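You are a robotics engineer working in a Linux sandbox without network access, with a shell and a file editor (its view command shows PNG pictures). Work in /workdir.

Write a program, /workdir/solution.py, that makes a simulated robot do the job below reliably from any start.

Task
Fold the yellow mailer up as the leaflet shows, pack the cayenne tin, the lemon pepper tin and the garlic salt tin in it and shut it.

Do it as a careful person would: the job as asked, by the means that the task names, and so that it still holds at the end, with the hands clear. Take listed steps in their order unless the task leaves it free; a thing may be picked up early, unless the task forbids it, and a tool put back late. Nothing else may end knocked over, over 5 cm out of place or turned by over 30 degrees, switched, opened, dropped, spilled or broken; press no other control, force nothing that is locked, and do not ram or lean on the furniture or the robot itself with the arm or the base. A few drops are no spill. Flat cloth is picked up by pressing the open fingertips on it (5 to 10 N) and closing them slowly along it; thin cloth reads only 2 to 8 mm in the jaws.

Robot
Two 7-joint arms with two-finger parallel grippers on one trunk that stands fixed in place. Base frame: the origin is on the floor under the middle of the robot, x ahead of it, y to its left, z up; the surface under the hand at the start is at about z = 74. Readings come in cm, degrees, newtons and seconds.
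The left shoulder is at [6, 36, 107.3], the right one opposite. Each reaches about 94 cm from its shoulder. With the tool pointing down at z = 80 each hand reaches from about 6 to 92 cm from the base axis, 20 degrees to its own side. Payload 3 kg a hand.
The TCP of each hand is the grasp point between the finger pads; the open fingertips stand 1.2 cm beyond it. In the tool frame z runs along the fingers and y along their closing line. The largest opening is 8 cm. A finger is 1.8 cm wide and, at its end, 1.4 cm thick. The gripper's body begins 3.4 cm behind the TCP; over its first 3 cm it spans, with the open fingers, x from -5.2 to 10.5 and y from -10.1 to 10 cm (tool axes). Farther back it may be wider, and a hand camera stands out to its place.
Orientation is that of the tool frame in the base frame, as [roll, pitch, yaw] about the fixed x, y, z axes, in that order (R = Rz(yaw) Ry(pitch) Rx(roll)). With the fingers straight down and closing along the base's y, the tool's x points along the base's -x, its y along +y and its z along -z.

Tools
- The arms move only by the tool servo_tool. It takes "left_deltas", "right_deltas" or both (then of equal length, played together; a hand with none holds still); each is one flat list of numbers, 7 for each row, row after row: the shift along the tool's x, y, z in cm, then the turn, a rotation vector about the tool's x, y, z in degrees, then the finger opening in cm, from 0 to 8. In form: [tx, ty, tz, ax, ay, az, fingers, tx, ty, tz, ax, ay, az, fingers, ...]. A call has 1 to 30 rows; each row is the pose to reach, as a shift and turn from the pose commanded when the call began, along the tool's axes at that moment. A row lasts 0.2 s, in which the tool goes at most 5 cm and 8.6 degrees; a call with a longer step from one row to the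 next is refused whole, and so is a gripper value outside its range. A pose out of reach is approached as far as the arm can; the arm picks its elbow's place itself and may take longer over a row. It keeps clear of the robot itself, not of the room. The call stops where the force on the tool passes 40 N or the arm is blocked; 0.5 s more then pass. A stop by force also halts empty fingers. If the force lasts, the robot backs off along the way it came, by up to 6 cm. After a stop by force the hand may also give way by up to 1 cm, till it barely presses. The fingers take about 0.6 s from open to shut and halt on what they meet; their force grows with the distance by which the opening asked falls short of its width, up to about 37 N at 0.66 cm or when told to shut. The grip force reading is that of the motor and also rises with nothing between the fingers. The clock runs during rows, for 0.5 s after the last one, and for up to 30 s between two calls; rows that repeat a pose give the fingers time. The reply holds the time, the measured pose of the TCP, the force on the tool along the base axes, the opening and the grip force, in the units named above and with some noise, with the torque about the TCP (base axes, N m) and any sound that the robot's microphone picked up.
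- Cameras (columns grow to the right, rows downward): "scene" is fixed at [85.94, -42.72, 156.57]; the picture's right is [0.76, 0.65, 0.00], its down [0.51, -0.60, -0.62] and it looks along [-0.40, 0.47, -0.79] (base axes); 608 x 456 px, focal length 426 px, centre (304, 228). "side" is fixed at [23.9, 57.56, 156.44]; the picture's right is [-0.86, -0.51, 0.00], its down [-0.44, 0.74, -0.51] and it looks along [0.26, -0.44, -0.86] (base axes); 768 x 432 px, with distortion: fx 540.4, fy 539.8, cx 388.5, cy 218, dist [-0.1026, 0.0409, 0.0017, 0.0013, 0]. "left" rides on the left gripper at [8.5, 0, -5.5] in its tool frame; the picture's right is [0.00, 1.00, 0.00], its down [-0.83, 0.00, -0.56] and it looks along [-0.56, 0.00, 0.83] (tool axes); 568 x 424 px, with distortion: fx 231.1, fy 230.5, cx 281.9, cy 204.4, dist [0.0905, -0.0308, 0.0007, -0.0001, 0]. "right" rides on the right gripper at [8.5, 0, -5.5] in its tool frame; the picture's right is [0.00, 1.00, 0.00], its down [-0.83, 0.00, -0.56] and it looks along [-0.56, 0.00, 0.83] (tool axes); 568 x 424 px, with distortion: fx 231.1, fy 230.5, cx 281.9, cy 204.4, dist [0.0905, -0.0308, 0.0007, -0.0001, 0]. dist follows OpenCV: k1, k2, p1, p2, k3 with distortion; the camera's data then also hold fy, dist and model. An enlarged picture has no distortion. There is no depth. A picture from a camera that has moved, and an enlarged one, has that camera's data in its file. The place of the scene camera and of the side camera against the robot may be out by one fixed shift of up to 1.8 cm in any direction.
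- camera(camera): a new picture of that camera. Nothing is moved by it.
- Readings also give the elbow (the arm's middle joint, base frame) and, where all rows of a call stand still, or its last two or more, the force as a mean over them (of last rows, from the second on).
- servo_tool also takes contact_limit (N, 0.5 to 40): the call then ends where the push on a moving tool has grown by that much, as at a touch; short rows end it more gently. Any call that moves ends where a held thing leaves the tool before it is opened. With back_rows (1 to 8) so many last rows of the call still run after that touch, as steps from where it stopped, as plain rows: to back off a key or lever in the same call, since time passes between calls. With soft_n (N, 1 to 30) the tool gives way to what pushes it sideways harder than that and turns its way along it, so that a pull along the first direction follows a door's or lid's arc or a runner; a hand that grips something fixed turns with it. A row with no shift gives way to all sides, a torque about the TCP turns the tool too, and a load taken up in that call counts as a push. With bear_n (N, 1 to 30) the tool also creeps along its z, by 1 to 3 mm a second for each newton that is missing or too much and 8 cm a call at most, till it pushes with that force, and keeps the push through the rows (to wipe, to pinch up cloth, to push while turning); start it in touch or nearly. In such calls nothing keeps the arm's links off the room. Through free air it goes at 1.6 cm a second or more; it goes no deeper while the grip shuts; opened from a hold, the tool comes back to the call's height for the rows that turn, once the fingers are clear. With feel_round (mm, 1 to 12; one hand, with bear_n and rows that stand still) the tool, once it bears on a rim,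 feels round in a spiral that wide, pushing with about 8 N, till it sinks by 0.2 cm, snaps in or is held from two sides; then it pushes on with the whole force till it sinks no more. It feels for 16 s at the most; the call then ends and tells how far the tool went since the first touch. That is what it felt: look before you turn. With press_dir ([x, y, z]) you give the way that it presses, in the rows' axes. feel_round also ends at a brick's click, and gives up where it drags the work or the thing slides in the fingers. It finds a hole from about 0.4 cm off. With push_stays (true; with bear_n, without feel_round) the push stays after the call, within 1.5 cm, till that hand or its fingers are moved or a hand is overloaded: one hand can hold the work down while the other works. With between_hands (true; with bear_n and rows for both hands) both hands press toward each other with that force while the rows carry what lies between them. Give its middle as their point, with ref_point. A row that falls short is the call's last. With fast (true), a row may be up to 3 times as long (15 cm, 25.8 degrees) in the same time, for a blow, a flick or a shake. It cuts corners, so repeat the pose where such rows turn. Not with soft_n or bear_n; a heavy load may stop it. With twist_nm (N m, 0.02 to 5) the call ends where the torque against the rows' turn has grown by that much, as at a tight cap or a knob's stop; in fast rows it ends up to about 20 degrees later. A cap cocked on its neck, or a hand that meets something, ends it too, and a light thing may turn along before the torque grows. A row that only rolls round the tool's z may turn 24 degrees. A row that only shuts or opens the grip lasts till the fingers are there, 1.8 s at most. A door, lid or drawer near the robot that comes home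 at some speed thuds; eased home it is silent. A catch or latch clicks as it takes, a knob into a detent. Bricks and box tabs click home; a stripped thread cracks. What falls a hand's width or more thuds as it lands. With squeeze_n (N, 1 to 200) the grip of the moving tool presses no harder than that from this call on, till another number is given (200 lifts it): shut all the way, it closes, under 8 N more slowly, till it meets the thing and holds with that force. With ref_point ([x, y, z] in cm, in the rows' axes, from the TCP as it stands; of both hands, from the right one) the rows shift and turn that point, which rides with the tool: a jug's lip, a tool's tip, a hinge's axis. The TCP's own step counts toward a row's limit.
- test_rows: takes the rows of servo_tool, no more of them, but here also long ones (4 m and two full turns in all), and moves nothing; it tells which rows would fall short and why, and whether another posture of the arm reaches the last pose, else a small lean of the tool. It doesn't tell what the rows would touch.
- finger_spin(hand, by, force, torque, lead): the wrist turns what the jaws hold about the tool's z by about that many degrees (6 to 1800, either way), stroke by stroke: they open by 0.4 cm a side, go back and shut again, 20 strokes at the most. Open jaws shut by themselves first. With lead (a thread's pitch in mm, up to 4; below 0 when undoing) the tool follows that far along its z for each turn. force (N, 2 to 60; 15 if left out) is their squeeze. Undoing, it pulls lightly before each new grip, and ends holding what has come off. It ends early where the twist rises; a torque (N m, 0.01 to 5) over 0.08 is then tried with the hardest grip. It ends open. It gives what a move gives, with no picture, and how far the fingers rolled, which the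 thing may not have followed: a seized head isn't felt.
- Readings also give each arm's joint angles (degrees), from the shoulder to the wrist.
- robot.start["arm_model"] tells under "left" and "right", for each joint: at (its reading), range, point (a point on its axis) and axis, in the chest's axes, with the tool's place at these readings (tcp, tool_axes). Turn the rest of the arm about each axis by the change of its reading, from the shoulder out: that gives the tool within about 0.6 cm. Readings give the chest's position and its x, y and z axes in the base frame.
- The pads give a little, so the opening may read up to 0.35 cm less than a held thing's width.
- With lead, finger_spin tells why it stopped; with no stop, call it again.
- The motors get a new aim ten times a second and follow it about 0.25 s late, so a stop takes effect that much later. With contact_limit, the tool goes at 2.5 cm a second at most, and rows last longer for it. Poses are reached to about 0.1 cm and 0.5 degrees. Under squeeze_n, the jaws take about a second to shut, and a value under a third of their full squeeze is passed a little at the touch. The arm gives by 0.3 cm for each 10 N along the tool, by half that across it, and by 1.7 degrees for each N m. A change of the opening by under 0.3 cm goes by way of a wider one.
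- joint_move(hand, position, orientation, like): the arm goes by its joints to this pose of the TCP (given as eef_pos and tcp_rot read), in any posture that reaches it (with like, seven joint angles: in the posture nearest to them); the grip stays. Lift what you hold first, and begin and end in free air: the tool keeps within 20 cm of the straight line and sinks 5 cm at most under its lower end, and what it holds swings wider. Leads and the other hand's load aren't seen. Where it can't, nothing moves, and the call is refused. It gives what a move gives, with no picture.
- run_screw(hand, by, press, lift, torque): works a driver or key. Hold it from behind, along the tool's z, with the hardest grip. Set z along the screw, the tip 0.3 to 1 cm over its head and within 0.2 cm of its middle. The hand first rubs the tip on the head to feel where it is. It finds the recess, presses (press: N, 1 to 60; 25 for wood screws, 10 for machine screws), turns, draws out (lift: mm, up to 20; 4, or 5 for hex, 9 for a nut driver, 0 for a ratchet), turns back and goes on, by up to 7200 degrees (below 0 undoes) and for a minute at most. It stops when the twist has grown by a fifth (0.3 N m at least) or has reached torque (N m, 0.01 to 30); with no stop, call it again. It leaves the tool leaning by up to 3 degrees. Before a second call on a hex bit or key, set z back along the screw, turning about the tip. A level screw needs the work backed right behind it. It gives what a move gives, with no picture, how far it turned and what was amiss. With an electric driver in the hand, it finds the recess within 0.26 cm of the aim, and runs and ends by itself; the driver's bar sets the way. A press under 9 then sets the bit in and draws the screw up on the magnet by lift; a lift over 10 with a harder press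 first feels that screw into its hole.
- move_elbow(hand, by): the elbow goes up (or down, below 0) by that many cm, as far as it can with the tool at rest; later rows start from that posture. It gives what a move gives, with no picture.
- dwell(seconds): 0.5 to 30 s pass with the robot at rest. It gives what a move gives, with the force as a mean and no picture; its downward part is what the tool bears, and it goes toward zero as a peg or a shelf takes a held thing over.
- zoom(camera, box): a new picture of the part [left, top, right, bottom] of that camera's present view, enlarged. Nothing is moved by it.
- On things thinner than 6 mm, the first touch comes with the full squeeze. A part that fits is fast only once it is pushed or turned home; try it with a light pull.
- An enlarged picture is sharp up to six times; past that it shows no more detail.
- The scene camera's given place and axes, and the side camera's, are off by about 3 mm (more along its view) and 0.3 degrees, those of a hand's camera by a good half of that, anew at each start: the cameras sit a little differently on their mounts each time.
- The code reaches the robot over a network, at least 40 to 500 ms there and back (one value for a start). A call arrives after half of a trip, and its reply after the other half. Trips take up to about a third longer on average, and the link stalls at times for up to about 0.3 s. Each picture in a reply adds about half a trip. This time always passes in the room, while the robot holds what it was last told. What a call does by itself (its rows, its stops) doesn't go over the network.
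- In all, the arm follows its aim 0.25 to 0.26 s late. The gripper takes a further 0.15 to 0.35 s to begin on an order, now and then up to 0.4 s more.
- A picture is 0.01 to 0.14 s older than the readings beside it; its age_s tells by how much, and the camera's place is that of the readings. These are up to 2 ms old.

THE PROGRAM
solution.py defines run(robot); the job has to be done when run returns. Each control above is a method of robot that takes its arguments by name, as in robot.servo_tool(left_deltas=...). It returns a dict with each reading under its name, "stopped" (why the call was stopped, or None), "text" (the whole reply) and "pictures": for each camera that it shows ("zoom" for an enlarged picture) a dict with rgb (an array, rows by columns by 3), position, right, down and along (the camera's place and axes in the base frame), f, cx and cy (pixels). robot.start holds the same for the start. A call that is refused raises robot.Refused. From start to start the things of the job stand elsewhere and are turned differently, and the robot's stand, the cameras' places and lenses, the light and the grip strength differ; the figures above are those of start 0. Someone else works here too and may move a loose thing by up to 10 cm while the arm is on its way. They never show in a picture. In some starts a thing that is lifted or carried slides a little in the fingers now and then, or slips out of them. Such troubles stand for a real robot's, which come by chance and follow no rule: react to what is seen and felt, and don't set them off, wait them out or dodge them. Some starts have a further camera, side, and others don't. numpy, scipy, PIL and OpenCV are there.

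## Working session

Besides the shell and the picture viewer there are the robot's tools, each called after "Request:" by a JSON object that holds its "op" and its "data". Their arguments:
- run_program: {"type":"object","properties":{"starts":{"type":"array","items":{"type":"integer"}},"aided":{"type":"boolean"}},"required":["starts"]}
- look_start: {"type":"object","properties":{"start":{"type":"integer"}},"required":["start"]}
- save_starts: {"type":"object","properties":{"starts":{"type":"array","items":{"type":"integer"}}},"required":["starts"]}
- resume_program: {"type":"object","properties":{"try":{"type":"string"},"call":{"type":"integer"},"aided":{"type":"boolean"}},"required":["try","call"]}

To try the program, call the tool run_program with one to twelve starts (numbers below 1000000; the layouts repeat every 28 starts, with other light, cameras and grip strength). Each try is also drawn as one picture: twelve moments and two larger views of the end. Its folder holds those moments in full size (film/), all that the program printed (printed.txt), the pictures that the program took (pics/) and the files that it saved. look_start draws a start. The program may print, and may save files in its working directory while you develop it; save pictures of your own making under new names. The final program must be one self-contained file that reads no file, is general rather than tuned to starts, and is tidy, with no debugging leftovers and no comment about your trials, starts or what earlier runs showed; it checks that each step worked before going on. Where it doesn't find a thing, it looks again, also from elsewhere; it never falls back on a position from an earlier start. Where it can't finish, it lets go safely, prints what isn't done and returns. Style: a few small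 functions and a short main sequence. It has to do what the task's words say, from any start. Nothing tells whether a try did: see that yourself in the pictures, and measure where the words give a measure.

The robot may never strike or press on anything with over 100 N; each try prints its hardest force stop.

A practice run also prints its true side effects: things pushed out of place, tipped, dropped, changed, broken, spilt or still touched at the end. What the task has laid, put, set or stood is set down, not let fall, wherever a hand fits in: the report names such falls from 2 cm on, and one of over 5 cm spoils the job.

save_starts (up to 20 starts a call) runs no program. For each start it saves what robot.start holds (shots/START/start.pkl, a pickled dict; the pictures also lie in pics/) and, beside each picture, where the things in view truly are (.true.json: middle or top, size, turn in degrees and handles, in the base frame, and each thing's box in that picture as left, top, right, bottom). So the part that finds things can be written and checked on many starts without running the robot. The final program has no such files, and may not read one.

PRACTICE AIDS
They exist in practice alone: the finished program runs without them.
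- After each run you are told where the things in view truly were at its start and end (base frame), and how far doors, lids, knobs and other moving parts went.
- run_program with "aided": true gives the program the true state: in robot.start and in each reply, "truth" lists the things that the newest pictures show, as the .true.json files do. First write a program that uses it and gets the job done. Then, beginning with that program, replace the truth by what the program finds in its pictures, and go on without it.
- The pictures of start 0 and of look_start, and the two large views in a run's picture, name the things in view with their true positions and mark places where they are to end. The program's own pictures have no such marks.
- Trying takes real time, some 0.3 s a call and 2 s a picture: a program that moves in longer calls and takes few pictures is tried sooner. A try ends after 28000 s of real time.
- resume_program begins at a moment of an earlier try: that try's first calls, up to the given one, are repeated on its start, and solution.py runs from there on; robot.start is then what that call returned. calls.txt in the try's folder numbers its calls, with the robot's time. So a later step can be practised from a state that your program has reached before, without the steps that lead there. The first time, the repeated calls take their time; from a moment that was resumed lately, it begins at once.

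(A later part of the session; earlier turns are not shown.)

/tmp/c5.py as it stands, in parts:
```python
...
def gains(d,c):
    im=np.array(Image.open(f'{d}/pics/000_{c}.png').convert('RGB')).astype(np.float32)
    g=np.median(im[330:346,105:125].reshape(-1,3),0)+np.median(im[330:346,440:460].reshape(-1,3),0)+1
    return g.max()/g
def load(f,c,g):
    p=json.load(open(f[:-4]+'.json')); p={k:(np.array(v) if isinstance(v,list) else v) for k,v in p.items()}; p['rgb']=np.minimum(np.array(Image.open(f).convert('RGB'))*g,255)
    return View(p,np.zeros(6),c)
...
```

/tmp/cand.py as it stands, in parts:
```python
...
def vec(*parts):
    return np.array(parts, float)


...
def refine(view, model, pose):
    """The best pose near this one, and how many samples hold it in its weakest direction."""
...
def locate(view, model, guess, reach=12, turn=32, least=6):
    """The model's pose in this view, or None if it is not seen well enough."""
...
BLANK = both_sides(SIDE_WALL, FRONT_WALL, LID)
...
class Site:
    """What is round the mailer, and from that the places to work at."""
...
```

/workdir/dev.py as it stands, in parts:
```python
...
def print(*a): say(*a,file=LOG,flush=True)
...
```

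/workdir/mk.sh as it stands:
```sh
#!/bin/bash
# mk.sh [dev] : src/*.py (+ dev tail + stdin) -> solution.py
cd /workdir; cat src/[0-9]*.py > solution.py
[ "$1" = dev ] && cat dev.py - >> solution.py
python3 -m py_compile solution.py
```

View /tmp/m.png

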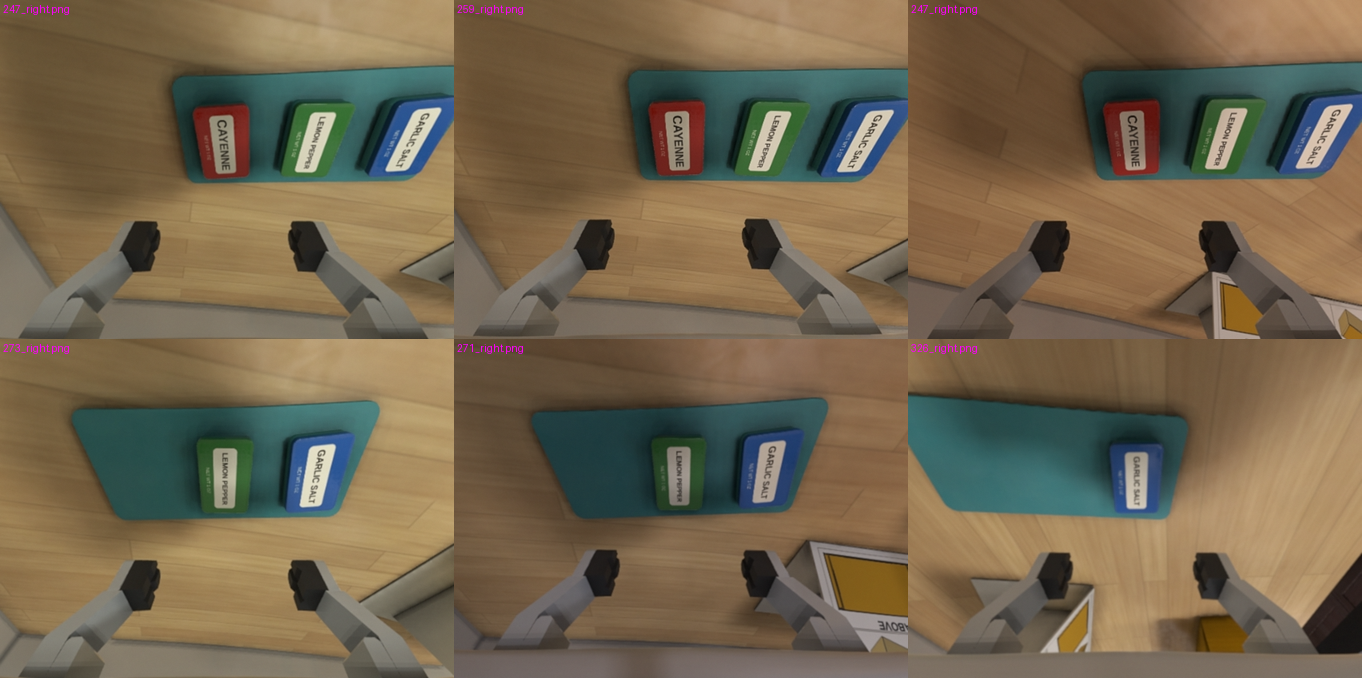

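```bash
cd /workdir && sed -n '1,12p' /tmp/c5.py > /tmp/c6.py && cat >> /tmp/c6.py <<'E'
import cand
def job(d):
    out=[]
    lf=sorted(glob.glob(d+'/pics/*_left.png'))[1]; rf=sorted(glob.glob(d+'/pics/*_right.png'))[1]
    for gl,gr in ((1,1),(gains(d,'left'),gains(d,'right'))):
        v=load(lf,'yellow',gl); pose=locate(v,BLANK,vec(52,18,0),reach=24,turn=180,least=15)
        if pose is None: out.append([np.nan]*7); continue
        rig=types.SimpleNamespace(pose=pose,right=types.SimpleNamespace(view=lambda c:load(rf,c,gr)))
        cand.overlook=lambda rig:v
        s=Site(rig); out.append([*pose,s.edge,s.far,s.side,refine(v,BLANK,pose)[1]])
    return out
ds=[f[:-19] for f in sorted(glob.glob('runs/1[01][078]*/pics/000_right.png'))]
R=np.array(Pool(2).map(job,ds)); D=np.abs(R[:,0]-R[:,1])
print(len(R),'max change x y yaw edge far side firm',np.round(D.max(0),2),[ds[i] for i in D.argmax(0)], 'least firm',R[:,:,6].min(0))
E
time python3 /tmp/c6.py; ./mk.sh && cp solution.py final_v6.py && diff final_v5.py solution.py; awk 'length>120' solution.py
```

```text
48 max change x y yaw edge far side firm [ 0.02  0.04  0.07  1.    0.95  0.   12.56] ['runs/110_start170', 'runs/118_start212', 'runs/110_start162', 'runs/117_start202', 'runs/108_start153', 'runs/108_start152', 'runs/118_start207'] least firm [33.21235595 32.59404857]
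117a118
>         self.gains = self.white_balance()
236a238,247
>     def white_balance(self):
>         """Gains that undo this camera's colour cast, taken from the grey links of the fingers."""
>         tip, axes = self.measured()
>         links = np.array([[(0.9, side * (self.width / 2 + y), z) for y in (0.8, 1.1, 1.4) for z in (-2.6, -2.8, -3)]
>                           for side in NAME])
>         view = View(self.rig.reply['pictures'][self.name], self.fix, 'pale')
>         seen = sample(cv2.blur(view.picture['rgb'].astype(np.float32), (5, 5)), view.pixels(tip + links @ axes.T))
>         grey = np.median(seen, 1).sum(0) + 1
>         return grey.max() / grey
> 
242a254
>         picture = {**picture, 'rgb': np.minimum(picture['rgb'] * self.gains, 255)}
real	0m26.657s
user	0m43.493s
sys	0m6.230s
```

Request:
{"op": "run_program", "data": {"starts": [215,1080,1012,1050,1046,1117,1023,1090,204,206,210,214]}}

```text
start 215: the program ran to its end; ended at 650 s after 331 calls; force stops 0; side effects: none; picture: runs/125_start215/film.png
truly, at the start (base frame, cm): yellow mailer middle [36.8, 10.3, 74.1], turned -103.0 degrees; cayenne tin middle [70.5, -13.0, 75.6], turned 100.0 degrees; yellow mailer inside top [37.2, 10.2, 74.3], turned -103.0 degrees; lemon pepper tin middle [62.1, -14.0, 75.6], turned 95.0 degrees; garlic salt tin middle [53.6, -15.0, 75.6], turned 101.0 degrees; yellow mailer leaflet middle [77.4, 22.7, 87.3], turned -101.0 degrees; yellow mailer left lid wing middle [54.9, 17.3, 74.1], turned to 0.0 degrees (shut 90.0, open 0.0); yellow mailer tuck flap middle [59.9, 5.1, 74.1], turned to -0.0 degrees (shut 90.0, open 0.0); yellow mailer lid middle [52.5, 6.7, 74.1], turned to -0.0 degrees (shut 90.0, open 0.0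); yellow mailer left back ear middle [47.2, 20.0, 74.1], turned to 0.0 degrees (shut 90.0, open 0.0); yellow mailer back wall middle [44.8, 8.5, 74.1], turned to -0.0 degrees (shut 90.0, open 0.0); small teal board middle [62.1, -14.0, 74.4], turned 97.0 degrees; yellow mailer left outer wall middle [39.7, 22.8, 74.1], turned to -0.0 degrees (shut 90.0, open 0.0); yellow mailer left wall top middle [40.4, 26.0, 74.1], turned to -0.0 degrees (shut 90.0, open 0.0); yellow mailer left inner wall middle [41.1, 29.1, 74.1], turned to -0.0 degrees (shut 90.0, open 0.0); yellow mailer right lid wing middle [50.1, -3.8, 74.1], turned to 0.0 degrees (shut 90.0, open 0.0)
truly, at the end (base frame, cm): yellow mailer middle [44.6, 22.1, 74.1], turned -85.0 degrees; cayenne tin middle [45.7, 16.8, 75.1], turned 6.0 degrees; yellow mailer inside top [45.0, 22.1, 74.3], turned -85.0 degrees; lemon pepper tin middle [44.8, 27.6, 75.1], turned 5.0 degrees; garlic salt tin middle [45.2, 22.3, 75.1], turned 5.0 degrees; yellow mailer right wall top middle [45.5, 12.6, 80.0], turned to 94.2 degrees (shut 90.0, open 0.0); yellow mailer left wall top middle [43.7, 31.6, 80.1], turned to 85.1 degrees (shut 90.0, open 0.0); yellow mailer right front ear middle [42.3, 12.3, 77.1], turned to 89.4 degrees (shut 90.0, open 0.0); yellow mailer right outer wall middle [45.5, 12.3, 77.1], turned to 89.5 degrees (shut 90.0, open 0.0); yellow mailer left front ear middle [40.6, 31.3, 77.1], turned to 89.4 degrees (shut 90.0, open 0.0); yellow mailer left outer wall middle [43.7, 31.9, 77.1], turned to 89.5 degrees (shut 90.0, open 0.0); yellow mailer right lid wing middle [45.5, 13.4, 77.7], turned to 88.9 degrees (shut 90.0, open 0.0); yellow mailer right inner wall middle [45.4, 13.0, 77.1], turned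 to 85.0 degrees (shut 90.0, open 0.0); yellow mailer left inner wall middle [43.7, 31.2, 77.2], turned to 94.1 degrees (shut 90.0, open 0.0); yellow mailer left lid wing middle [43.9, 30.6, 77.7], turned to 92.8 degrees (shut 90.0, open 0.0); yellow mailer right back ear middle [48.3, 12.9, 76.9], turned to 89.5 degrees (shut 90.0, open 0.0)
truly, parts that move: yellow mailer left lid wing turns from 90 (shut) to 0 (open) degrees: 0 at the start, -1.4 to 170.1 on the way, 92.8 at the end; yellow mailer tuck flap turns from 90 (shut) to 0 (open) degrees: -0 at the start, -0.9 to 127.6 on the way, 88.3 at the end; yellow mailer lid turns from 90 (shut) to 0 (open) degrees: -0 at the start, -58.4 to 91.3 on the way, 91.1 at the end; yellow mailer left back ear turns from 90 (shut) to 0 (open) degrees: 0 at the start, -22.1 to 144.5 on the way, 89.5 at the end; yellow mailer back wall turns from 90 (shut) to 0 (open) degrees: -0 at the start, -0 to 144.3 on the way, 91.3 at the end; yellow mailer left outer wall turns from 90 (shut) to 0 (open) degrees: -0 at the start, -0 to 90.4 on the way, 89.5 at the end; yellow mailer left wall top turns from 90 (shut) to 0 (open) degrees: -0 at the start, -0 to 87.7 on the way, 85.1 at the end; yellow mailer left inner wall turns from 90 (shut) to 0 (open) degrees: -0 at the start, -0 to 110.4 on the way, 94.1 at the end
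The mailer is folded, packed and shut.

start 1080: the program ran to its end; ended at 604 s after 322 calls; force stops 0; side effects: none; picture: runs/125_start1080/film.png
truly, at the start (base frame, cm): yellow mailer middle [57.3, 19.4, 74.1], turned -66.0 degrees; cayenne tin middle [54.0, -9.8, 75.6], turned -175.0 degrees; yellow mailer inside top [57.6, 19.6, 74.3], turned -66.0 degrees; lemon pepper tin middle [54.2, -18.3, 75.6], turned 180.0 degrees; garlic salt tin middle [54.4, -26.8, 75.6], turned -174.0 degrees; small teal board middle [54.2, -18.3, 74.4], turned -178.0 degrees; yellow mailer right inner wall middle [65.1, 1.8, 74.1], turned to -0.0 degrees (shut 90.0, open 0.0); yellow mailer right wall top middle [63.8, 4.7, 74.1], turned to -0.0 degrees (shut 90.0, open 0.0); yellow mailer left outer wall middle [52.1, 31.1, 74.1], turned to -0.0 degrees (shut 90.0, open 0.0); yellow mailer front wall middle [49.9, 16.2, 74.1], turned to 0.0 degrees (shut 90.0, open 0.0); yellow mailer left front ear middle [45.2, 26.9, 74.1], turned to -0.0 degrees (shut 90.0, open 0.0); yellow mailer back wall middle [64.7, 22.7, 74.1], turned to -0.0 degrees (shut 90.0, open 0.0); yellow mailer left wall top middle [50.7, 34.1, 74.1], turned to -0.0 degrees (shut 90.0, open 0.0); yellow mailer left back ear middle [59.8, 33.4, 74.1], turned to 0.0 degrees (shut 90.0, open 0.0); yellow mailer right front ear middle [54.8, 5.5, 74.1], turned to -0.0 degrees (shut 90.0, open 0.0); yellow mailer right outer wall middle [62.5, 7.7, 74.1], turned to -0.0 degrees (shut 90.0, open 0.0)
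truly, at the end (base frame, cm): yellow mailer middle [51.7, 21.4, 74.1], turned -89.0 degrees; cayenne tin middle [52.2, 16.0, 75.1], turned 179.0 degrees; yellow mailer inside top [52.1, 21.4, 74.3], turned -89.0 degrees; lemon pepper tin middle [52.2, 26.8, 75.1], turned 180.0 degrees; garlic salt tin middle [52.1, 21.4, 75.1], turned -179.0 degrees; yellow mailer right wall top middle [51.8, 11.9, 80.0], turned to 91.9 degrees (shut 90.0, open 0.0); yellow mailer left wall top middle [51.6, 31.0, 80.1], turned to 86.8 degrees (shut 90.0, open 0.0); yellow mailer right front ear middle [48.6, 11.9, 77.2], turned to 89.5 degrees (shut 90.0, open 0.0); yellow mailer right outer wall middle [51.8, 11.6, 77.1], turned to 89.5 degrees (shut 90.0, open 0.0); yellow mailer right lid wing middle [51.8, 12.8, 77.8], turned to 91.1 degrees (shut 90.0, open 0.0); yellow mailer left front ear middle [48.4, 30.9, 77.2], turned to 89.4 degrees (shut 90.0, open 0.0); yellow mailer right inner wall middle [51.8, 12.3, 77.2], turned to 87.4 degrees (shut 90.0, open 0.0); yellow mailer left outer wall middle [51.6, 31.3, 77.1], turned to 89.5 degrees (shut 90.0, open 0.0); yellow mailer right back ear middle [54.6, 11.9, 76.9], turned to 89.4 degrees (shut 90.0, open 0.0); yellow mailer left lid wing middle [51.7, 30.1, 77.8], turned to 92.1 degrees (shut 90.0, open 0.0); yellow mailer left inner wall middle [51.6, 30.6, 77.2], turned to 92.5 degrees (shut 90.0, open 0.0)
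truly, parts that move: yellow mailer right inner wall turns from 90 (shut) to 0 (open) degrees: -0 at the start, -0 to 109.3 on the way, 87.4 at the end; yellow mailer right wall top turns from 90 (shut) to 0 (open) degrees: -0 at the start, -0.1 to 92.9 on the way, 91.9 at the end; yellow mailer left outer wall turns from 90 (shut) to 0 (open) degrees: -0 at the start, -0.2 to 90.4 on the way, 89.5 at the end; yellow mailer front wall turns from 90 (shut) to 0 (open) degrees: 0 at the start, 0 to 96.6 on the way, 84.2 at the end; yellow mailer left front ear turns from 90 (shut) to 0 (open) degrees: -0 at the start, -0 to 167.4 on the way, 89.4 at the end; yellow mailer back wall turns from 90 (shut) to 0 (open) degrees: -0 at the start, -0 to 144.9 on the way, 91.3 at the end; yellow mailer left wall top turns from 90 (shut) to 0 (open) degrees: -0 at the start, -0 to 90 on the way, 86.8 at the end; yellow mailer left back ear turns from 90 (shut) to 0 (open) degrees: 0 at the start, -23.5 to 144.4 on the way, 89.5 at the end
The mailer is folded, packed and shut.

start 1012: the program ran to its end; ended at 664 s after 333 calls; force stops 0; side effects: none; picture: runs/125_start1012/film.png
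truly, at the start (base frame, cm): yellow mailer middle [49.7, 20.1, 74.1], turned -104.0 degrees; cayenne tin middle [49.2, -13.6, 75.6], turned 179.0 degrees; yellow mailer inside top [50.1, 20.0, 74.3], turned -104.0 degrees; lemon pepper tin middle [48.6, -22.1, 75.6], turned 174.0 degrees; garlic salt tin middle [48.0, -30.6, 75.6], turned -180.0 degrees; yellow mailer left lid wing middle [67.9, 26.8, 74.1], turned to 0.0 degrees (shut 90.0, open 0.0); yellow mailer left back ear middle [60.2, 29.6, 74.1], turned to 0.0 degrees (shut 90.0, open 0.0); yellow mailer lid middle [65.3, 16.3, 74.1], turned to -0.0 degrees (shut 90.0, open 0.0); yellow mailer back wall middle [57.6, 18.2, 74.1], turned to -0.0 degrees (shut 90.0, open 0.0); yellow mailer tuck flap middle [72.6, 14.5, 74.1], turned to -0.0 degrees (shut 90.0, open 0.0); yellow mailer left outer wall middle [52.7, 32.5, 74.1], turned to -0.0 degrees (shut 90.0, open 0.0); yellow mailer left wall top middle [53.5, 35.7, 74.1], turned to -0.0 degrees (shut 90.0, open 0.0); small teal board middle [48.6, -22.1, 74.4], turned 176.0 degrees; yellow mailer left inner wall middle [54.2, 38.8, 74.1], turned to -0.0 degrees (shut 90.0, open 0.0); yellow mailer leaflet middle [90.6, 16.4, 87.3], turned -81.0 degrees; yellow mailer right lid wing middle [62.7, 5.8, 74.1], turned to 0.0 degrees (shut 90.0, open 0.0)
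truly, at the end (base frame, cm): yellow mailer middle [49.9, 21.5, 74.1], turned -90.0 degrees; cayenne tin middle [50.4, 16.2, 75.1], turned 179.0 degrees; yellow mailer inside top [50.3, 21.5, 74.3], turned -90.0 degrees; lemon pepper tin middle [50.5, 26.8, 75.1], turned 179.0 degrees; yellow mailer right wall top middle [49.8, 12.0, 80.0], turned to 93.8 degrees (shut 90.0, open 0.0); yellow mailer left wall top middle [49.9, 31.1, 80.1], turned to 84.1 degrees (shut 90.0, open 0.0); yellow mailer right front ear middle [46.7, 12.0, 77.2], turned to 89.4 degrees (shut 90.0, open 0.0); yellow mailer right outer wall middle [49.8, 11.7, 77.1], turned to 89.6 degrees (shut 90.0, open 0.0); yellow mailer right lid wing middle [49.9, 12.9, 77.7], turned to 90.5 degrees (shut 90.0, open 0.0); yellow mailer left front ear middle [46.8, 31.1, 77.2], turned to 89.4 degrees (shut 90.0, open 0.0); yellow mailer right inner wall middle [49.8, 12.4, 77.1], turned to 85.5 degrees (shut 90.0, open 0.0); yellow mailer left outer wall middle [49.9, 31.4, 77.1], turned to 89.5 degrees (shut 90.0, open 0.0); yellow mailer right back ear middle [52.7, 12.0, 76.9], turned to 89.5 degrees (shut 90.0, open 0.0); yellow mailer left inner wall middle [49.9, 30.7, 77.3], turned to 95.2 degrees (shut 90.0, open 0.0); yellow mailer left lid wing middle [50.0, 30.2, 77.7], turned to 89.9 degrees (shut 90.0, open 0.0); yellow mailer left back ear middle [52.8, 31.0, 76.9], turned to 89.5 degrees (shut 90.0, open 0.0)
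truly, parts that move: yellow mailer left lid wing turns from 90 (shut) to 0 (open) degrees: 0 at the start, -1.5 to 163 on the way, 89.9 at the end; yellow mailer left back ear turns from 90 (shut) to 0 (open) degrees: 0 at the start, -21.3 to 145.1 on the way, 89.5 at the end; yellow mailer lid turns from 90 (shut) to 0 (open) degrees: -0 at the start, -57.2 to 91.4 on the way, 91.2 at the end; yellow mailer back wall turns from 90 (shut) to 0 (open) degrees: -0 at the start, -0 to 144 on the way, 91.3 at the end; yellow mailer tuck flap turns from 90 (shut) to 0 (open) degrees: -0 at the start, -0.8 to 116.2 on the way, 88.2 at the end; yellow mailer left outer wall turns from 90 (shut) to 0 (open) degrees: -0 at the start, -0 to 90.4 on the way, 89.5 at the end; yellow mailer left wall top turns from 90 (shut) to 0 (open) degrees: -0 at the start, -0 to 86.4 on the way, 84.1 at the end; yellow mailer left inner wall turns from 90 (shut) to 0 (open) degrees: -0 at the start, -0 to 111.6 on the way, 95.2 at the end
The mailer is folded, packed and shut.

start 1050: the program ran to its end; ended at 667 s after 323 calls; force stops 0; side effects: none; picture: runs/125_start1050/film.png
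truly, at the start (base frame, cm): yellow mailer middle [52.2, 21.9, 74.1], turned -23.0 degrees; cayenne tin middle [47.2, -18.7, 75.6], turned -105.0 degrees; yellow mailer inside top [52.4, 22.3, 74.3], turned -23.0 degrees; lemon pepper tin middle [55.3, -21.3, 75.6], turned -110.0 degrees; garlic salt tin middle [63.4, -24.0, 75.6], turned -104.0 degrees; yellow mailer left outer wall middle [40.4, 26.9, 74.1], turned to -0.0 degrees (shut 90.0, open 0.0); yellow mailer back wall middle [55.3, 29.4, 74.1], turned to -0.0 degrees (shut 90.0, open 0.0); small teal board middle [55.3, -21.3, 74.4], turned -108.0 degrees; yellow mailer left back ear middle [44.4, 33.8, 74.1], turned to 0.0 degrees (shut 90.0, open 0.0); yellow mailer left wall top middle [37.4, 28.1, 74.1], turned to -0.0 degrees (shut 90.0, open 0.0); yellow mailer front wall middle [49.1, 14.5, 74.1], turned to 0.0 degrees (shut 90.0, open 0.0); yellow mailer left front ear middle [38.3, 19.1, 74.1], turned to -0.0 degrees (shut 90.0, open 0.0); yellow mailer left inner wall middle [34.4, 29.4, 74.1], turned to -0.0 degrees (shut 90.0, open 0.0); yellow mailer left lid wing middle [48.4, 40.9, 74.1], turned to 0.0 degrees (shut 90.0, open 0.0); yellow mailer lid middle [58.4, 36.7, 74.1], turned to -0.0 degrees (shut 90.0, open 0.0); yellow mailer right outer wall middle [64.0, 17.0, 74.1], turned to -0.0 degrees (shut 90.0, open 0.0)
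truly, at the end (base frame, cm): yellow mailer middle [49.9, 21.3, 74.1], turned -90.0 degrees; cayenne tin middle [50.5, 15.9, 75.1], turned -180.0 degrees; yellow mailer inside top [50.3, 21.3, 74.3], turned -90.0 degrees; lemon pepper tin middle [50.5, 26.6, 75.1], turned 180.0 degrees; garlic salt tin middle [50.3, 21.4, 75.1], turned -180.0 degrees; yellow mailer right wall top middle [50.0, 11.7, 80.0], turned to 93.0 degrees (shut 90.0, open 0.0); yellow mailer left wall top middle [49.9, 30.8, 80.1], turned to 87.1 degrees (shut 90.0, open 0.0); yellow mailer right front ear middle [46.8, 11.8, 77.2], turned to 89.4 degrees (shut 90.0, open 0.0); yellow mailer left front ear middle [46.7, 30.8, 77.2], turned to 89.4 degrees (shut 90.0, open 0.0); yellow mailer right outer wall middle [50.0, 11.4, 77.1], turned to 89.6 degrees (shut 90.0, open 0.0); yellow mailer right lid wing middle [50.1, 12.6, 77.7], turned to 90.4 degrees (shut 90.0, open 0.0); yellow mailer right inner wall middle [50.0, 12.1, 77.1], turned to 86.3 degrees (shut 90.0, open 0.0); yellow mailer left outer wall middle [49.9, 31.1, 77.1], turned to 89.5 degrees (shut 90.0, open 0.0); yellow mailer left inner wall middle [49.9, 30.4, 77.2], turned to 92.2 degrees (shut 90.0, open 0.0); yellow mailer left lid wing middle [50.0, 29.9, 77.7], turned to 92.4 degrees (shut 90.0, open 0.0); yellow mailer right back ear middle [52.8, 11.8, 76.9], turned to 89.5 degrees (shut 90.0, open 0.0)
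truly, parts that move: yellow mailer left outer wall turns from 90 (shut) to 0 (open) degrees: -0 at the start, -0 to 90 on the way, 89.5 at the end; yellow mailer back wall turns from 90 (shut) to 0 (open) degrees: -0 at the start, -0 to 143.8 on the way, 91.3 at the end; yellow mailer left back ear turns from 90 (shut) to 0 (open) degrees: 0 at the start, -20.6 to 143.1 on the way, 89.5 at the end; yellow mailer left wall top turns from 90 (shut) to 0 (open) degrees: -0 at the start, -0 to 90 on the way, 87.1 at the end; yellow mailer front wall turns from 90 (shut) to 0 (open) degrees: 0 at the start, 0 to 96.6 on the way, 84.5 at the end; yellow mailer left front ear turns from 90 (shut) to 0 (open) degrees: -0 at the start, -0 to 170.4 on the way, 89.4 at the end; yellow mailer left inner wall turns from 90 (shut) to 0 (open) degrees: -0 at the start, -0 to 110.8 on the way, 92.2 at the end; yellow mailer left lid wing turns from 90 (shut) to 0 (open) degrees: 0 at the start, 0 to 169.9 on the way, 92.4 at the end
The mailer is folded, packed and shut.

start 1046: the program ran to its end; ended at 668 s after 348 calls; force stops 0; side effects: none; picture: runs/125_start1046/film.png
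truly, at the start (base frame, cm): yellow mailer middle [48.5, 20.6, 74.1], turned -105.0 degrees; cayenne tin middle [71.1, -7.5, 75.6], turned 161.0 degrees; yellow mailer inside top [48.9, 20.5, 74.3], turned -105.0 degrees; lemon pepper tin middle [67.9, -15.4, 75.6], turned 156.0 degrees; garlic salt tin middle [64.6, -23.2, 75.6], turned 162.0 degrees; yellow mailer left back ear middle [59.2, 29.9, 74.1], turned to 0.0 degrees (shut 90.0, open 0.0); yellow mailer back wall middle [56.4, 18.5, 74.1], turned to -0.0 degrees (shut 90.0, open 0.0); yellow mailer left lid wing middle [66.8, 27.0, 74.1], turned to 0.0 degrees (shut 90.0, open 0.0); yellow mailer lid middle [64.0, 16.5, 74.1], turned to -0.0 degrees (shut 90.0, open 0.0); yellow mailer left outer wall middle [51.8, 32.9, 74.1], turned to -0.0 degrees (shut 90.0, open 0.0); yellow mailer left wall top middle [52.6, 36.1, 74.1], turned to -0.0 degrees (shut 90.0, open 0.0); yellow mailer tuck flap middle [71.4, 14.6, 74.1], turned to -0.0 degrees (shut 90.0, open 0.0); yellow mailer left inner wall middle [53.4, 39.2, 74.1], turned to -0.0 degrees (shut 90.0, open 0.0); small teal board middle [67.9, -15.4, 74.4], turned 158.0 degrees; yellow mailer right lid wing middle [61.3, 6.0, 74.1], turned to 0.0 degrees (shut 90.0, open 0.0); yellow mailer right back ear middle [53.2, 7.2, 74.1], turned to 0.0 degrees (shut 90.0, open 0.0)
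truly, at the end (base frame, cm): yellow mailer middle [49.6, 21.5, 74.1], turned -90.0 degrees; cayenne tin middle [50.0, 16.1, 75.1], turned 180.0 degrees; yellow mailer inside top [50.0, 21.6, 74.3], turned -90.0 degrees; lemon pepper tin middle [50.2, 26.7, 75.1], turned -180.0 degrees; garlic salt tin middle [49.9, 21.7, 75.1], turned -180.0 degrees; yellow mailer right wall top middle [49.7, 12.0, 80.0], turned to 93.6 degrees (shut 90.0, open 0.0); yellow mailer left wall top middle [49.5, 31.1, 80.1], turned to 86.5 degrees (shut 90.0, open 0.0); yellow mailer right front ear middle [46.5, 12.0, 77.2], turned to 89.4 degrees (shut 90.0, open 0.0); yellow mailer right outer wall middle [49.7, 11.7, 77.1], turned to 89.5 degrees (shut 90.0, open 0.0); yellow mailer left front ear middle [46.4, 31.0, 77.2], turned to 89.4 degrees (shut 90.0, open 0.0); yellow mailer right lid wing middle [49.7, 13.0, 77.7], turned to 92.8 degrees (shut 90.0, open 0.0); yellow mailer right inner wall middle [49.7, 12.4, 77.1], turned to 85.7 degrees (shut 90.0, open 0.0); yellow mailer left outer wall middle [49.5, 31.4, 77.1], turned to 89.5 degrees (shut 90.0, open 0.0); yellow mailer left inner wall middle [49.5, 30.7, 77.2], turned to 92.7 degrees (shut 90.0, open 0.0); yellow mailer right back ear middle [52.5, 12.1, 76.9], turned to 89.4 degrees (shut 90.0, open 0.0); yellow mailer left lid wing middle [49.6, 30.1, 77.7], turned to 94.1 degrees (shut 90.0, open 0.0)
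truly, parts that move: yellow mailer left back ear turns from 90 (shut) to 0 (open) degrees: 0 at the start, -22.4 to 146 on the way, 89.5 at the end; yellow mailer back wall turns from 90 (shut) to 0 (open) degrees: -0 at the start, -0 to 144.4 on the way, 91.3 at the end; yellow mailer left lid wing turns from 90 (shut) to 0 (open) degrees: 0 at the start, -1.5 to 172 on the way, 94.1 at the end; yellow mailer lid turns from 90 (shut) to 0 (open) degrees: -0 at the start, -57.4 to 90.7 on the way, 90.6 at the end; yellow mailer left outer wall turns from 90 (shut) to 0 (open) degrees: -0 at the start, -0 to 90.3 on the way, 89.5 at the end; yellow mailer left wall top turns from 90 (shut) to 0 (open) degrees: -0 at the start, -0.2 to 91.8 on the way, 86.5 at the end; yellow mailer tuck flap turns from 90 (shut) to 0 (open) degrees: -0 at the start, -0.5 to 113.9 on the way, 88.7 at the end; yellow mailer left inner wall turns from 90 (shut) to 0 (open) degrees: -0 at the start, -0 to 111.2 on the way, 92.7 at the end
The mailer is folded, packed and shut.

start 1117: the program ran to its end; ended at 685 s after 321 calls; force stops 1, the hardest at 40 N; side effects: none; picture: runs/125_start1117/film.png
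truly, at the start (base frame, cm): yellow mailer middle [46.4, 14.6, 74.1], turned 26.0 degrees; cayenne tin middle [61.2, -24.6, 75.6], turned 12.0 degrees; yellow mailer inside top [46.2, 15.0, 74.3], turned 26.0 degrees; lemon pepper tin middle [59.9, -16.2, 75.6], turned 7.0 degrees; garlic salt tin middle [58.6, -7.8, 75.6], turned 13.0 degrees; yellow mailer right back ear middle [53.5, 26.9, 74.1], turned to 0.0 degrees (shut 90.0, open 0.0); yellow mailer right outer wall middle [57.9, 20.2, 74.1], turned to -0.0 degrees (shut 90.0, open 0.0); yellow mailer right wall top middle [60.8, 21.6, 74.1], turned to -0.0 degrees (shut 90.0, open 0.0); yellow mailer right lid wing middle [49.1, 33.8, 74.1], turned to 0.0 degrees (shut 90.0, open 0.0); yellow mailer right inner wall middle [63.7, 23.0, 74.1], turned to -0.0 degrees (shut 90.0, open 0.0); yellow mailer back wall middle [42.8, 21.9, 74.1], turned to -0.0 degrees (shut 90.0, open 0.0); yellow mailer right front ear middle [60.4, 12.6, 74.1], turned to -0.0 degrees (shut 90.0, open 0.0); small teal board middle [59.9, -16.2, 74.4], turned 9.0 degrees; yellow mailer lid middle [39.4, 29.0, 74.1], turned to -0.0 degrees (shut 90.0, open 0.0); yellow mailer leaflet middle [79.1, 22.8, 87.3], turned -93.0 degrees; yellow mailer front wall middle [49.9, 7.3, 74.1], turned to 0.0 degrees (shut 90.0, open 0.0)
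truly, at the end (base frame, cm): yellow mailer middle [49.1, 21.6, 74.1], turned -89.0 degrees; cayenne tin middle [49.7, 16.1, 75.1], turned 1.0 degrees; yellow mailer inside top [49.5, 21.6, 74.3], turned -89.0 degrees; lemon pepper tin middle [49.7, 26.9, 75.1], turned 0.0 degrees; garlic salt tin middle [49.7, 21.5, 75.1], turned 1.0 degrees; yellow mailer right wall top middle [49.2, 12.0, 80.0], turned to 92.0 degrees (shut 90.0, open 0.0); yellow mailer left wall top middle [49.0, 31.1, 80.1], turned to 85.2 degrees (shut 90.0, open 0.0); yellow mailer right front ear middle [46.0, 12.0, 77.2], turned to 89.5 degrees (shut 90.0, open 0.0); yellow mailer right outer wall middle [49.2, 11.7, 77.1], turned to 89.5 degrees (shut 90.0, open 0.0); yellow mailer left front ear middle [45.8, 31.0, 77.2], turned to 89.4 degrees (shut 90.0, open 0.0); yellow mailer right lid wing middle [49.3, 13.0, 77.7], turned to 92.9 degrees (shut 90.0, open 0.0); yellow mailer right inner wall middle [49.2, 12.4, 77.2], turned to 87.3 degrees (shut 90.0, open 0.0); yellow mailer left outer wall middle [49.0, 31.4, 77.1], turned to 89.5 degrees (shut 90.0, open 0.0); yellow mailer left inner wall middle [49.0, 30.7, 77.2], turned to 94.1 degrees (shut 90.0, open 0.0); yellow mailer left lid wing middle [49.1, 30.1, 77.7], turned to 94.1 degrees (shut 90.0, open 0.0); yellow mailer left back ear middle [51.8, 31.1, 76.9], turned to 89.5 degrees (shut 90.0, open 0.0)
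truly, parts that move: yellow mailer right back ear turns from 90 (shut) to 0 (open) degrees: 0 at the start, -20.3 to 143.6 on the way, 89.4 at the end; yellow mailer right outer wall turns from 90 (shut) to 0 (open) degrees: -0 at the start, -0 to 90.6 on the way, 89.5 at the end; yellow mailer right wall top turns from 90 (shut) to 0 (open) degrees: -0 at the start, -0 to 92.5 on the way, 92 at the end; yellow mailer right lid wing turns from 90 (shut) to 0 (open) degrees: 0 at the start, 0 to 172 on the way, 92.9 at the end; yellow mailer right inner wall turns from 90 (shut) to 0 (open) degrees: -0 at the start, -0 to 111.4 on the way, 87.3 at the end; yellow mailer back wall turns from 90 (shut) to 0 (open) degrees: -0 at the start, -0 to 143.7 on the way, 91.3 at the end; yellow mailer right front ear turns from 90 (shut) to 0 (open) degrees: -0 at the start, -0 to 169.1 on the way, 89.5 at the end; yellow mailer lid turns from 90 (shut) to 0 (open) degrees: -0 at the start, -56.4 to 91.4 on the way, 91.3 at the end
The mailer is folded, packed and shut.

start 1023: the program ran to its end; ended at 682 s after 320 calls; force stops 0; side effects: none; picture: runs/125_start1023/film.png
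truly, at the start (base frame, cm): yellow mailer middle [59.5, 17.6, 74.1], turned -27.0 degrees; cayenne tin middle [49.4, -32.9, 75.6], turned 12.0 degrees; yellow mailer inside top [59.7, 18.0, 74.3], turned -27.0 degrees; lemon pepper tin middle [48.0, -24.5, 75.6], turned 7.0 degrees; garlic salt tin middle [46.6, -16.1, 75.6], turned 13.0 degrees; yellow mailer front wall middle [55.9, 10.4, 74.1], turned to 0.0 degrees (shut 90.0, open 0.0); yellow mailer left front ear middle [45.4, 15.8, 74.1], turned to -0.0 degrees (shut 90.0, open 0.0); yellow mailer left outer wall middle [48.1, 23.4, 74.1], turned to -0.0 degrees (shut 90.0, open 0.0); yellow mailer left wall top middle [45.1, 24.9, 74.1], turned to -0.0 degrees (shut 90.0, open 0.0); small teal board middle [48.0, -24.5, 74.4], turned 9.0 degrees; yellow mailer left inner wall middle [42.3, 26.3, 74.1], turned to -0.0 degrees (shut 90.0, open 0.0); yellow mailer back wall middle [63.1, 24.9, 74.1], turned to -0.0 degrees (shut 90.0, open 0.0); yellow mailer left back ear middle [52.6, 30.0, 74.1], turned to 0.0 degrees (shut 90.0, open 0.0); yellow mailer right front ear middle [66.4, 5.3, 74.1], turned to -0.0 degrees (shut 90.0, open 0.0); yellow mailer right outer wall middle [70.9, 11.9, 74.1], turned to -0.0 degrees (shut 90.0, open 0.0); yellow mailer right wall top middle [73.9, 10.4, 74.1], turned to -0.0 degrees (shut 90.0, open 0.0)
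truly, at the end (base frame, cm): yellow mailer middle [49.7, 21.2, 74.1], turned -89.0 degrees; cayenne tin middle [50.1, 15.9, 75.1], turned 1.0 degrees; yellow mailer inside top [50.1, 21.2, 74.3], turned -89.0 degrees; lemon pepper tin middle [50.3, 26.6, 75.1], turned 0.0 degrees; garlic salt tin middle [50.3, 21.2, 75.1], turned 0.0 degrees; yellow mailer right wall top middle [49.9, 11.7, 80.0], turned to 94.0 degrees (shut 90.0, open 0.0); yellow mailer left wall top middle [49.6, 30.8, 80.1], turned to 85.9 degrees (shut 90.0, open 0.0); yellow mailer right front ear middle [46.7, 11.7, 77.1], turned to 89.4 degrees (shut 90.0, open 0.0); yellow mailer right outer wall middle [49.9, 11.4, 77.1], turned to 89.6 degrees (shut 90.0, open 0.0); yellow mailer left front ear middle [46.5, 30.7, 77.1], turned to 89.4 degrees (shut 90.0, open 0.0); yellow mailer right lid wing middle [49.9, 12.7, 77.7], turned to 93.5 degrees (shut 90.0, open 0.0); yellow mailer right inner wall middle [49.8, 12.1, 77.1], turned to 85.2 degrees (shut 90.0, open 0.0); yellow mailer left outer wall middle [49.6, 31.1, 77.1], turned to 89.5 degrees (shut 90.0, open 0.0); yellow mailer right back ear middle [52.7, 11.8, 76.9], turned to 89.5 degrees (shut 90.0, open 0.0); yellow mailer left inner wall middle [49.6, 30.4, 77.2], turned to 93.4 degrees (shut 90.0, open 0.0); yellow mailer left lid wing middle [49.7, 29.8, 77.7], turned to 94.3 degrees (shut 90.0, open 0.0)
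truly, parts that move: yellow mailer front wall turns from 90 (shut) to 0 (open) degrees: 0 at the start, 0 to 96.8 on the way, 84.8 at the end; yellow mailer left front ear turns from 90 (shut) to 0 (open) degrees: -0 at the start, -0 to 165.6 on the way, 89.4 at the end; yellow mailer left outer wall turns from 90 (shut) to 0 (open) degrees: -0 at the start, -0.1 to 90.5 on the way, 89.5 at the end; yellow mailer left wall top turns from 90 (shut) to 0 (open) degrees: -0 at the start, -0 to 89.1 on the way, 85.9 at the end; yellow mailer left inner wall turns from 90 (shut) to 0 (open) degrees: -0 at the start, -0 to 110.7 on the way, 93.4 at the end; yellow mailer back wall turns from 90 (shut) to 0 (open) degrees: -0 at the start, -0 to 144.3 on the way, 91.3 at the end; yellow mailer left back ear turns from 90 (shut) to 0 (open) degrees: 0 at the start, -21.9 to 143.2 on the way, 89.5 at the end; yellow mailer right front ear turns from 90 (shut) to 0 (open) degrees: -0 at the start, -0 to 172 on the way, 89.4 at the end
The mailer is folded, packed and shut.

start 1090: the program ran to its end; ended at 621 s after 328 calls; force stops 0; side effects: none; picture: runs/125_start1090/film.png
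truly, at the start (base frame, cm): yellow mailer middle [49.0, 23.0, 74.1], turned -88.0 degrees; cayenne tin middle [61.5, -13.8, 75.6], turned 88.0 degrees; yellow mailer inside top [49.4, 23.0, 74.3], turned -88.0 degrees; lemon pepper tin middle [53.0, -13.0, 75.6], turned 83.0 degrees; garlic salt tin middle [44.5, -12.3, 75.6], turned 89.0 degrees; small teal board middle [53.0, -13.0, 74.4], turned 85.0 degrees; yellow mailer back wall middle [57.1, 23.3, 74.1], turned to -0.0 degrees (shut 90.0, open 0.0); yellow mailer lid middle [65.1, 23.6, 74.1], turned to -0.0 degrees (shut 90.0, open 0.0); yellow mailer left back ear middle [56.5, 35.0, 74.1], turned to 0.0 degrees (shut 90.0, open 0.0); yellow mailer left lid wing middle [64.6, 34.4, 74.1], turned to 0.0 degrees (shut 90.0, open 0.0); yellow mailer right inner wall middle [49.8, 3.7, 74.1], turned to -0.0 degrees (shut 90.0, open 0.0); yellow mailer tuck flap middle [72.6, 23.9, 74.1], turned to -0.0 degrees (shut 90.0, open 0.0); yellow mailer left outer wall middle [48.5, 35.8, 74.1], turned to -0.0 degrees (shut 90.0, open 0.0); yellow mailer left wall top middle [48.4, 39.0, 74.1], turned to -0.0 degrees (shut 90.0, open 0.0); yellow mailer right wall top middle [49.6, 6.9, 74.1], turned to -0.0 degrees (shut 90.0, open 0.0); yellow mailer right lid wing middle [65.5, 12.7, 74.1], turned to 0.0 degrees (shut 90.0, open 0.0)
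truly, at the end (base frame, cm): yellow mailer middle [50.1, 21.3, 74.1], turned -89.0 degrees; cayenne tin middle [50.6, 16.0, 75.1], turned 0.0 degrees; yellow mailer inside top [50.5, 21.3, 74.3], turned -89.0 degrees; lemon pepper tin middle [50.6, 26.7, 75.1], turned 0.0 degrees; garlic salt tin middle [50.6, 21.3, 75.1], turned 0.0 degrees; yellow mailer right wall top middle [50.2, 11.8, 80.0], turned to 90.8 degrees (shut 90.0, open 0.0); yellow mailer left wall top middle [50.0, 30.8, 80.1], turned to 85.5 degrees (shut 90.0, open 0.0); yellow mailer right front ear middle [47.0, 11.7, 77.2], turned to 89.5 degrees (shut 90.0, open 0.0); yellow mailer right outer wall middle [50.2, 11.4, 77.1], turned to 89.5 degrees (shut 90.0, open 0.0); yellow mailer right lid wing middle [50.2, 12.7, 77.8], turned to 92.9 degrees (shut 90.0, open 0.0); yellow mailer right inner wall middle [50.2, 12.1, 77.2], turned to 88.5 degrees (shut 90.0, open 0.0); yellow mailer left front ear middle [46.8, 30.8, 77.2], turned to 89.4 degrees (shut 90.0, open 0.0); yellow mailer right back ear middle [53.0, 11.8, 76.9], turned to 89.4 degrees (shut 90.0, open 0.0); yellow mailer left outer wall middle [50.0, 31.1, 77.1], turned to 89.5 degrees (shut 90.0, open 0.0); small teal board middle [53.0, -13.0, 74.4], turned 85.0 degrees; yellow mailer left lid wing middle [50.1, 29.9, 77.8], turned to 91.8 degrees (shut 90.0, open 0.0)
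truly, parts that move: yellow mailer back wall turns from 90 (shut) to 0 (open) degrees: -0 at the start, -0 to 144.2 on the way, 91.3 at the end; yellow mailer lid turns from 90 (shut) to 0 (open) degrees: -0 at the start, -56.7 to 90.3 on the way, 90.3 at the end; yellow mailer left back ear turns from 90 (shut) to 0 (open) degrees: 0 at the start, -21.8 to 141.3 on the way, 89.5 at the end; yellow mailer left lid wing turns from 90 (shut) to 0 (open) degrees: 0 at the start, 0 to 170.1 on the way, 91.8 at the end; yellow mailer right inner wall turns from 90 (shut) to 0 (open) degrees: -0 at the start, -0 to 109.3 on the way, 88.5 at the end; yellow mailer tuck flap turns from 90 (shut) to 0 (open) degrees: -0 at the start, -0.5 to 111.1 on the way, 89 at the end; yellow mailer left outer wall turns from 90 (shut) to 0 (open) degrees: -0 at the start, -0 to 90.1 on the way, 89.5 at the end; yellow mailer left wall top turns from 90 (shut) to 0 (open) degrees: -0 at the start, -0 to 91.1 on the way, 85.5 at the end
The mailer is folded, packed and shut.

start 204: the program ran to its end; ended at 724 s after 335 calls; force stops 0; side effects: none; picture: runs/125_start204/film.png
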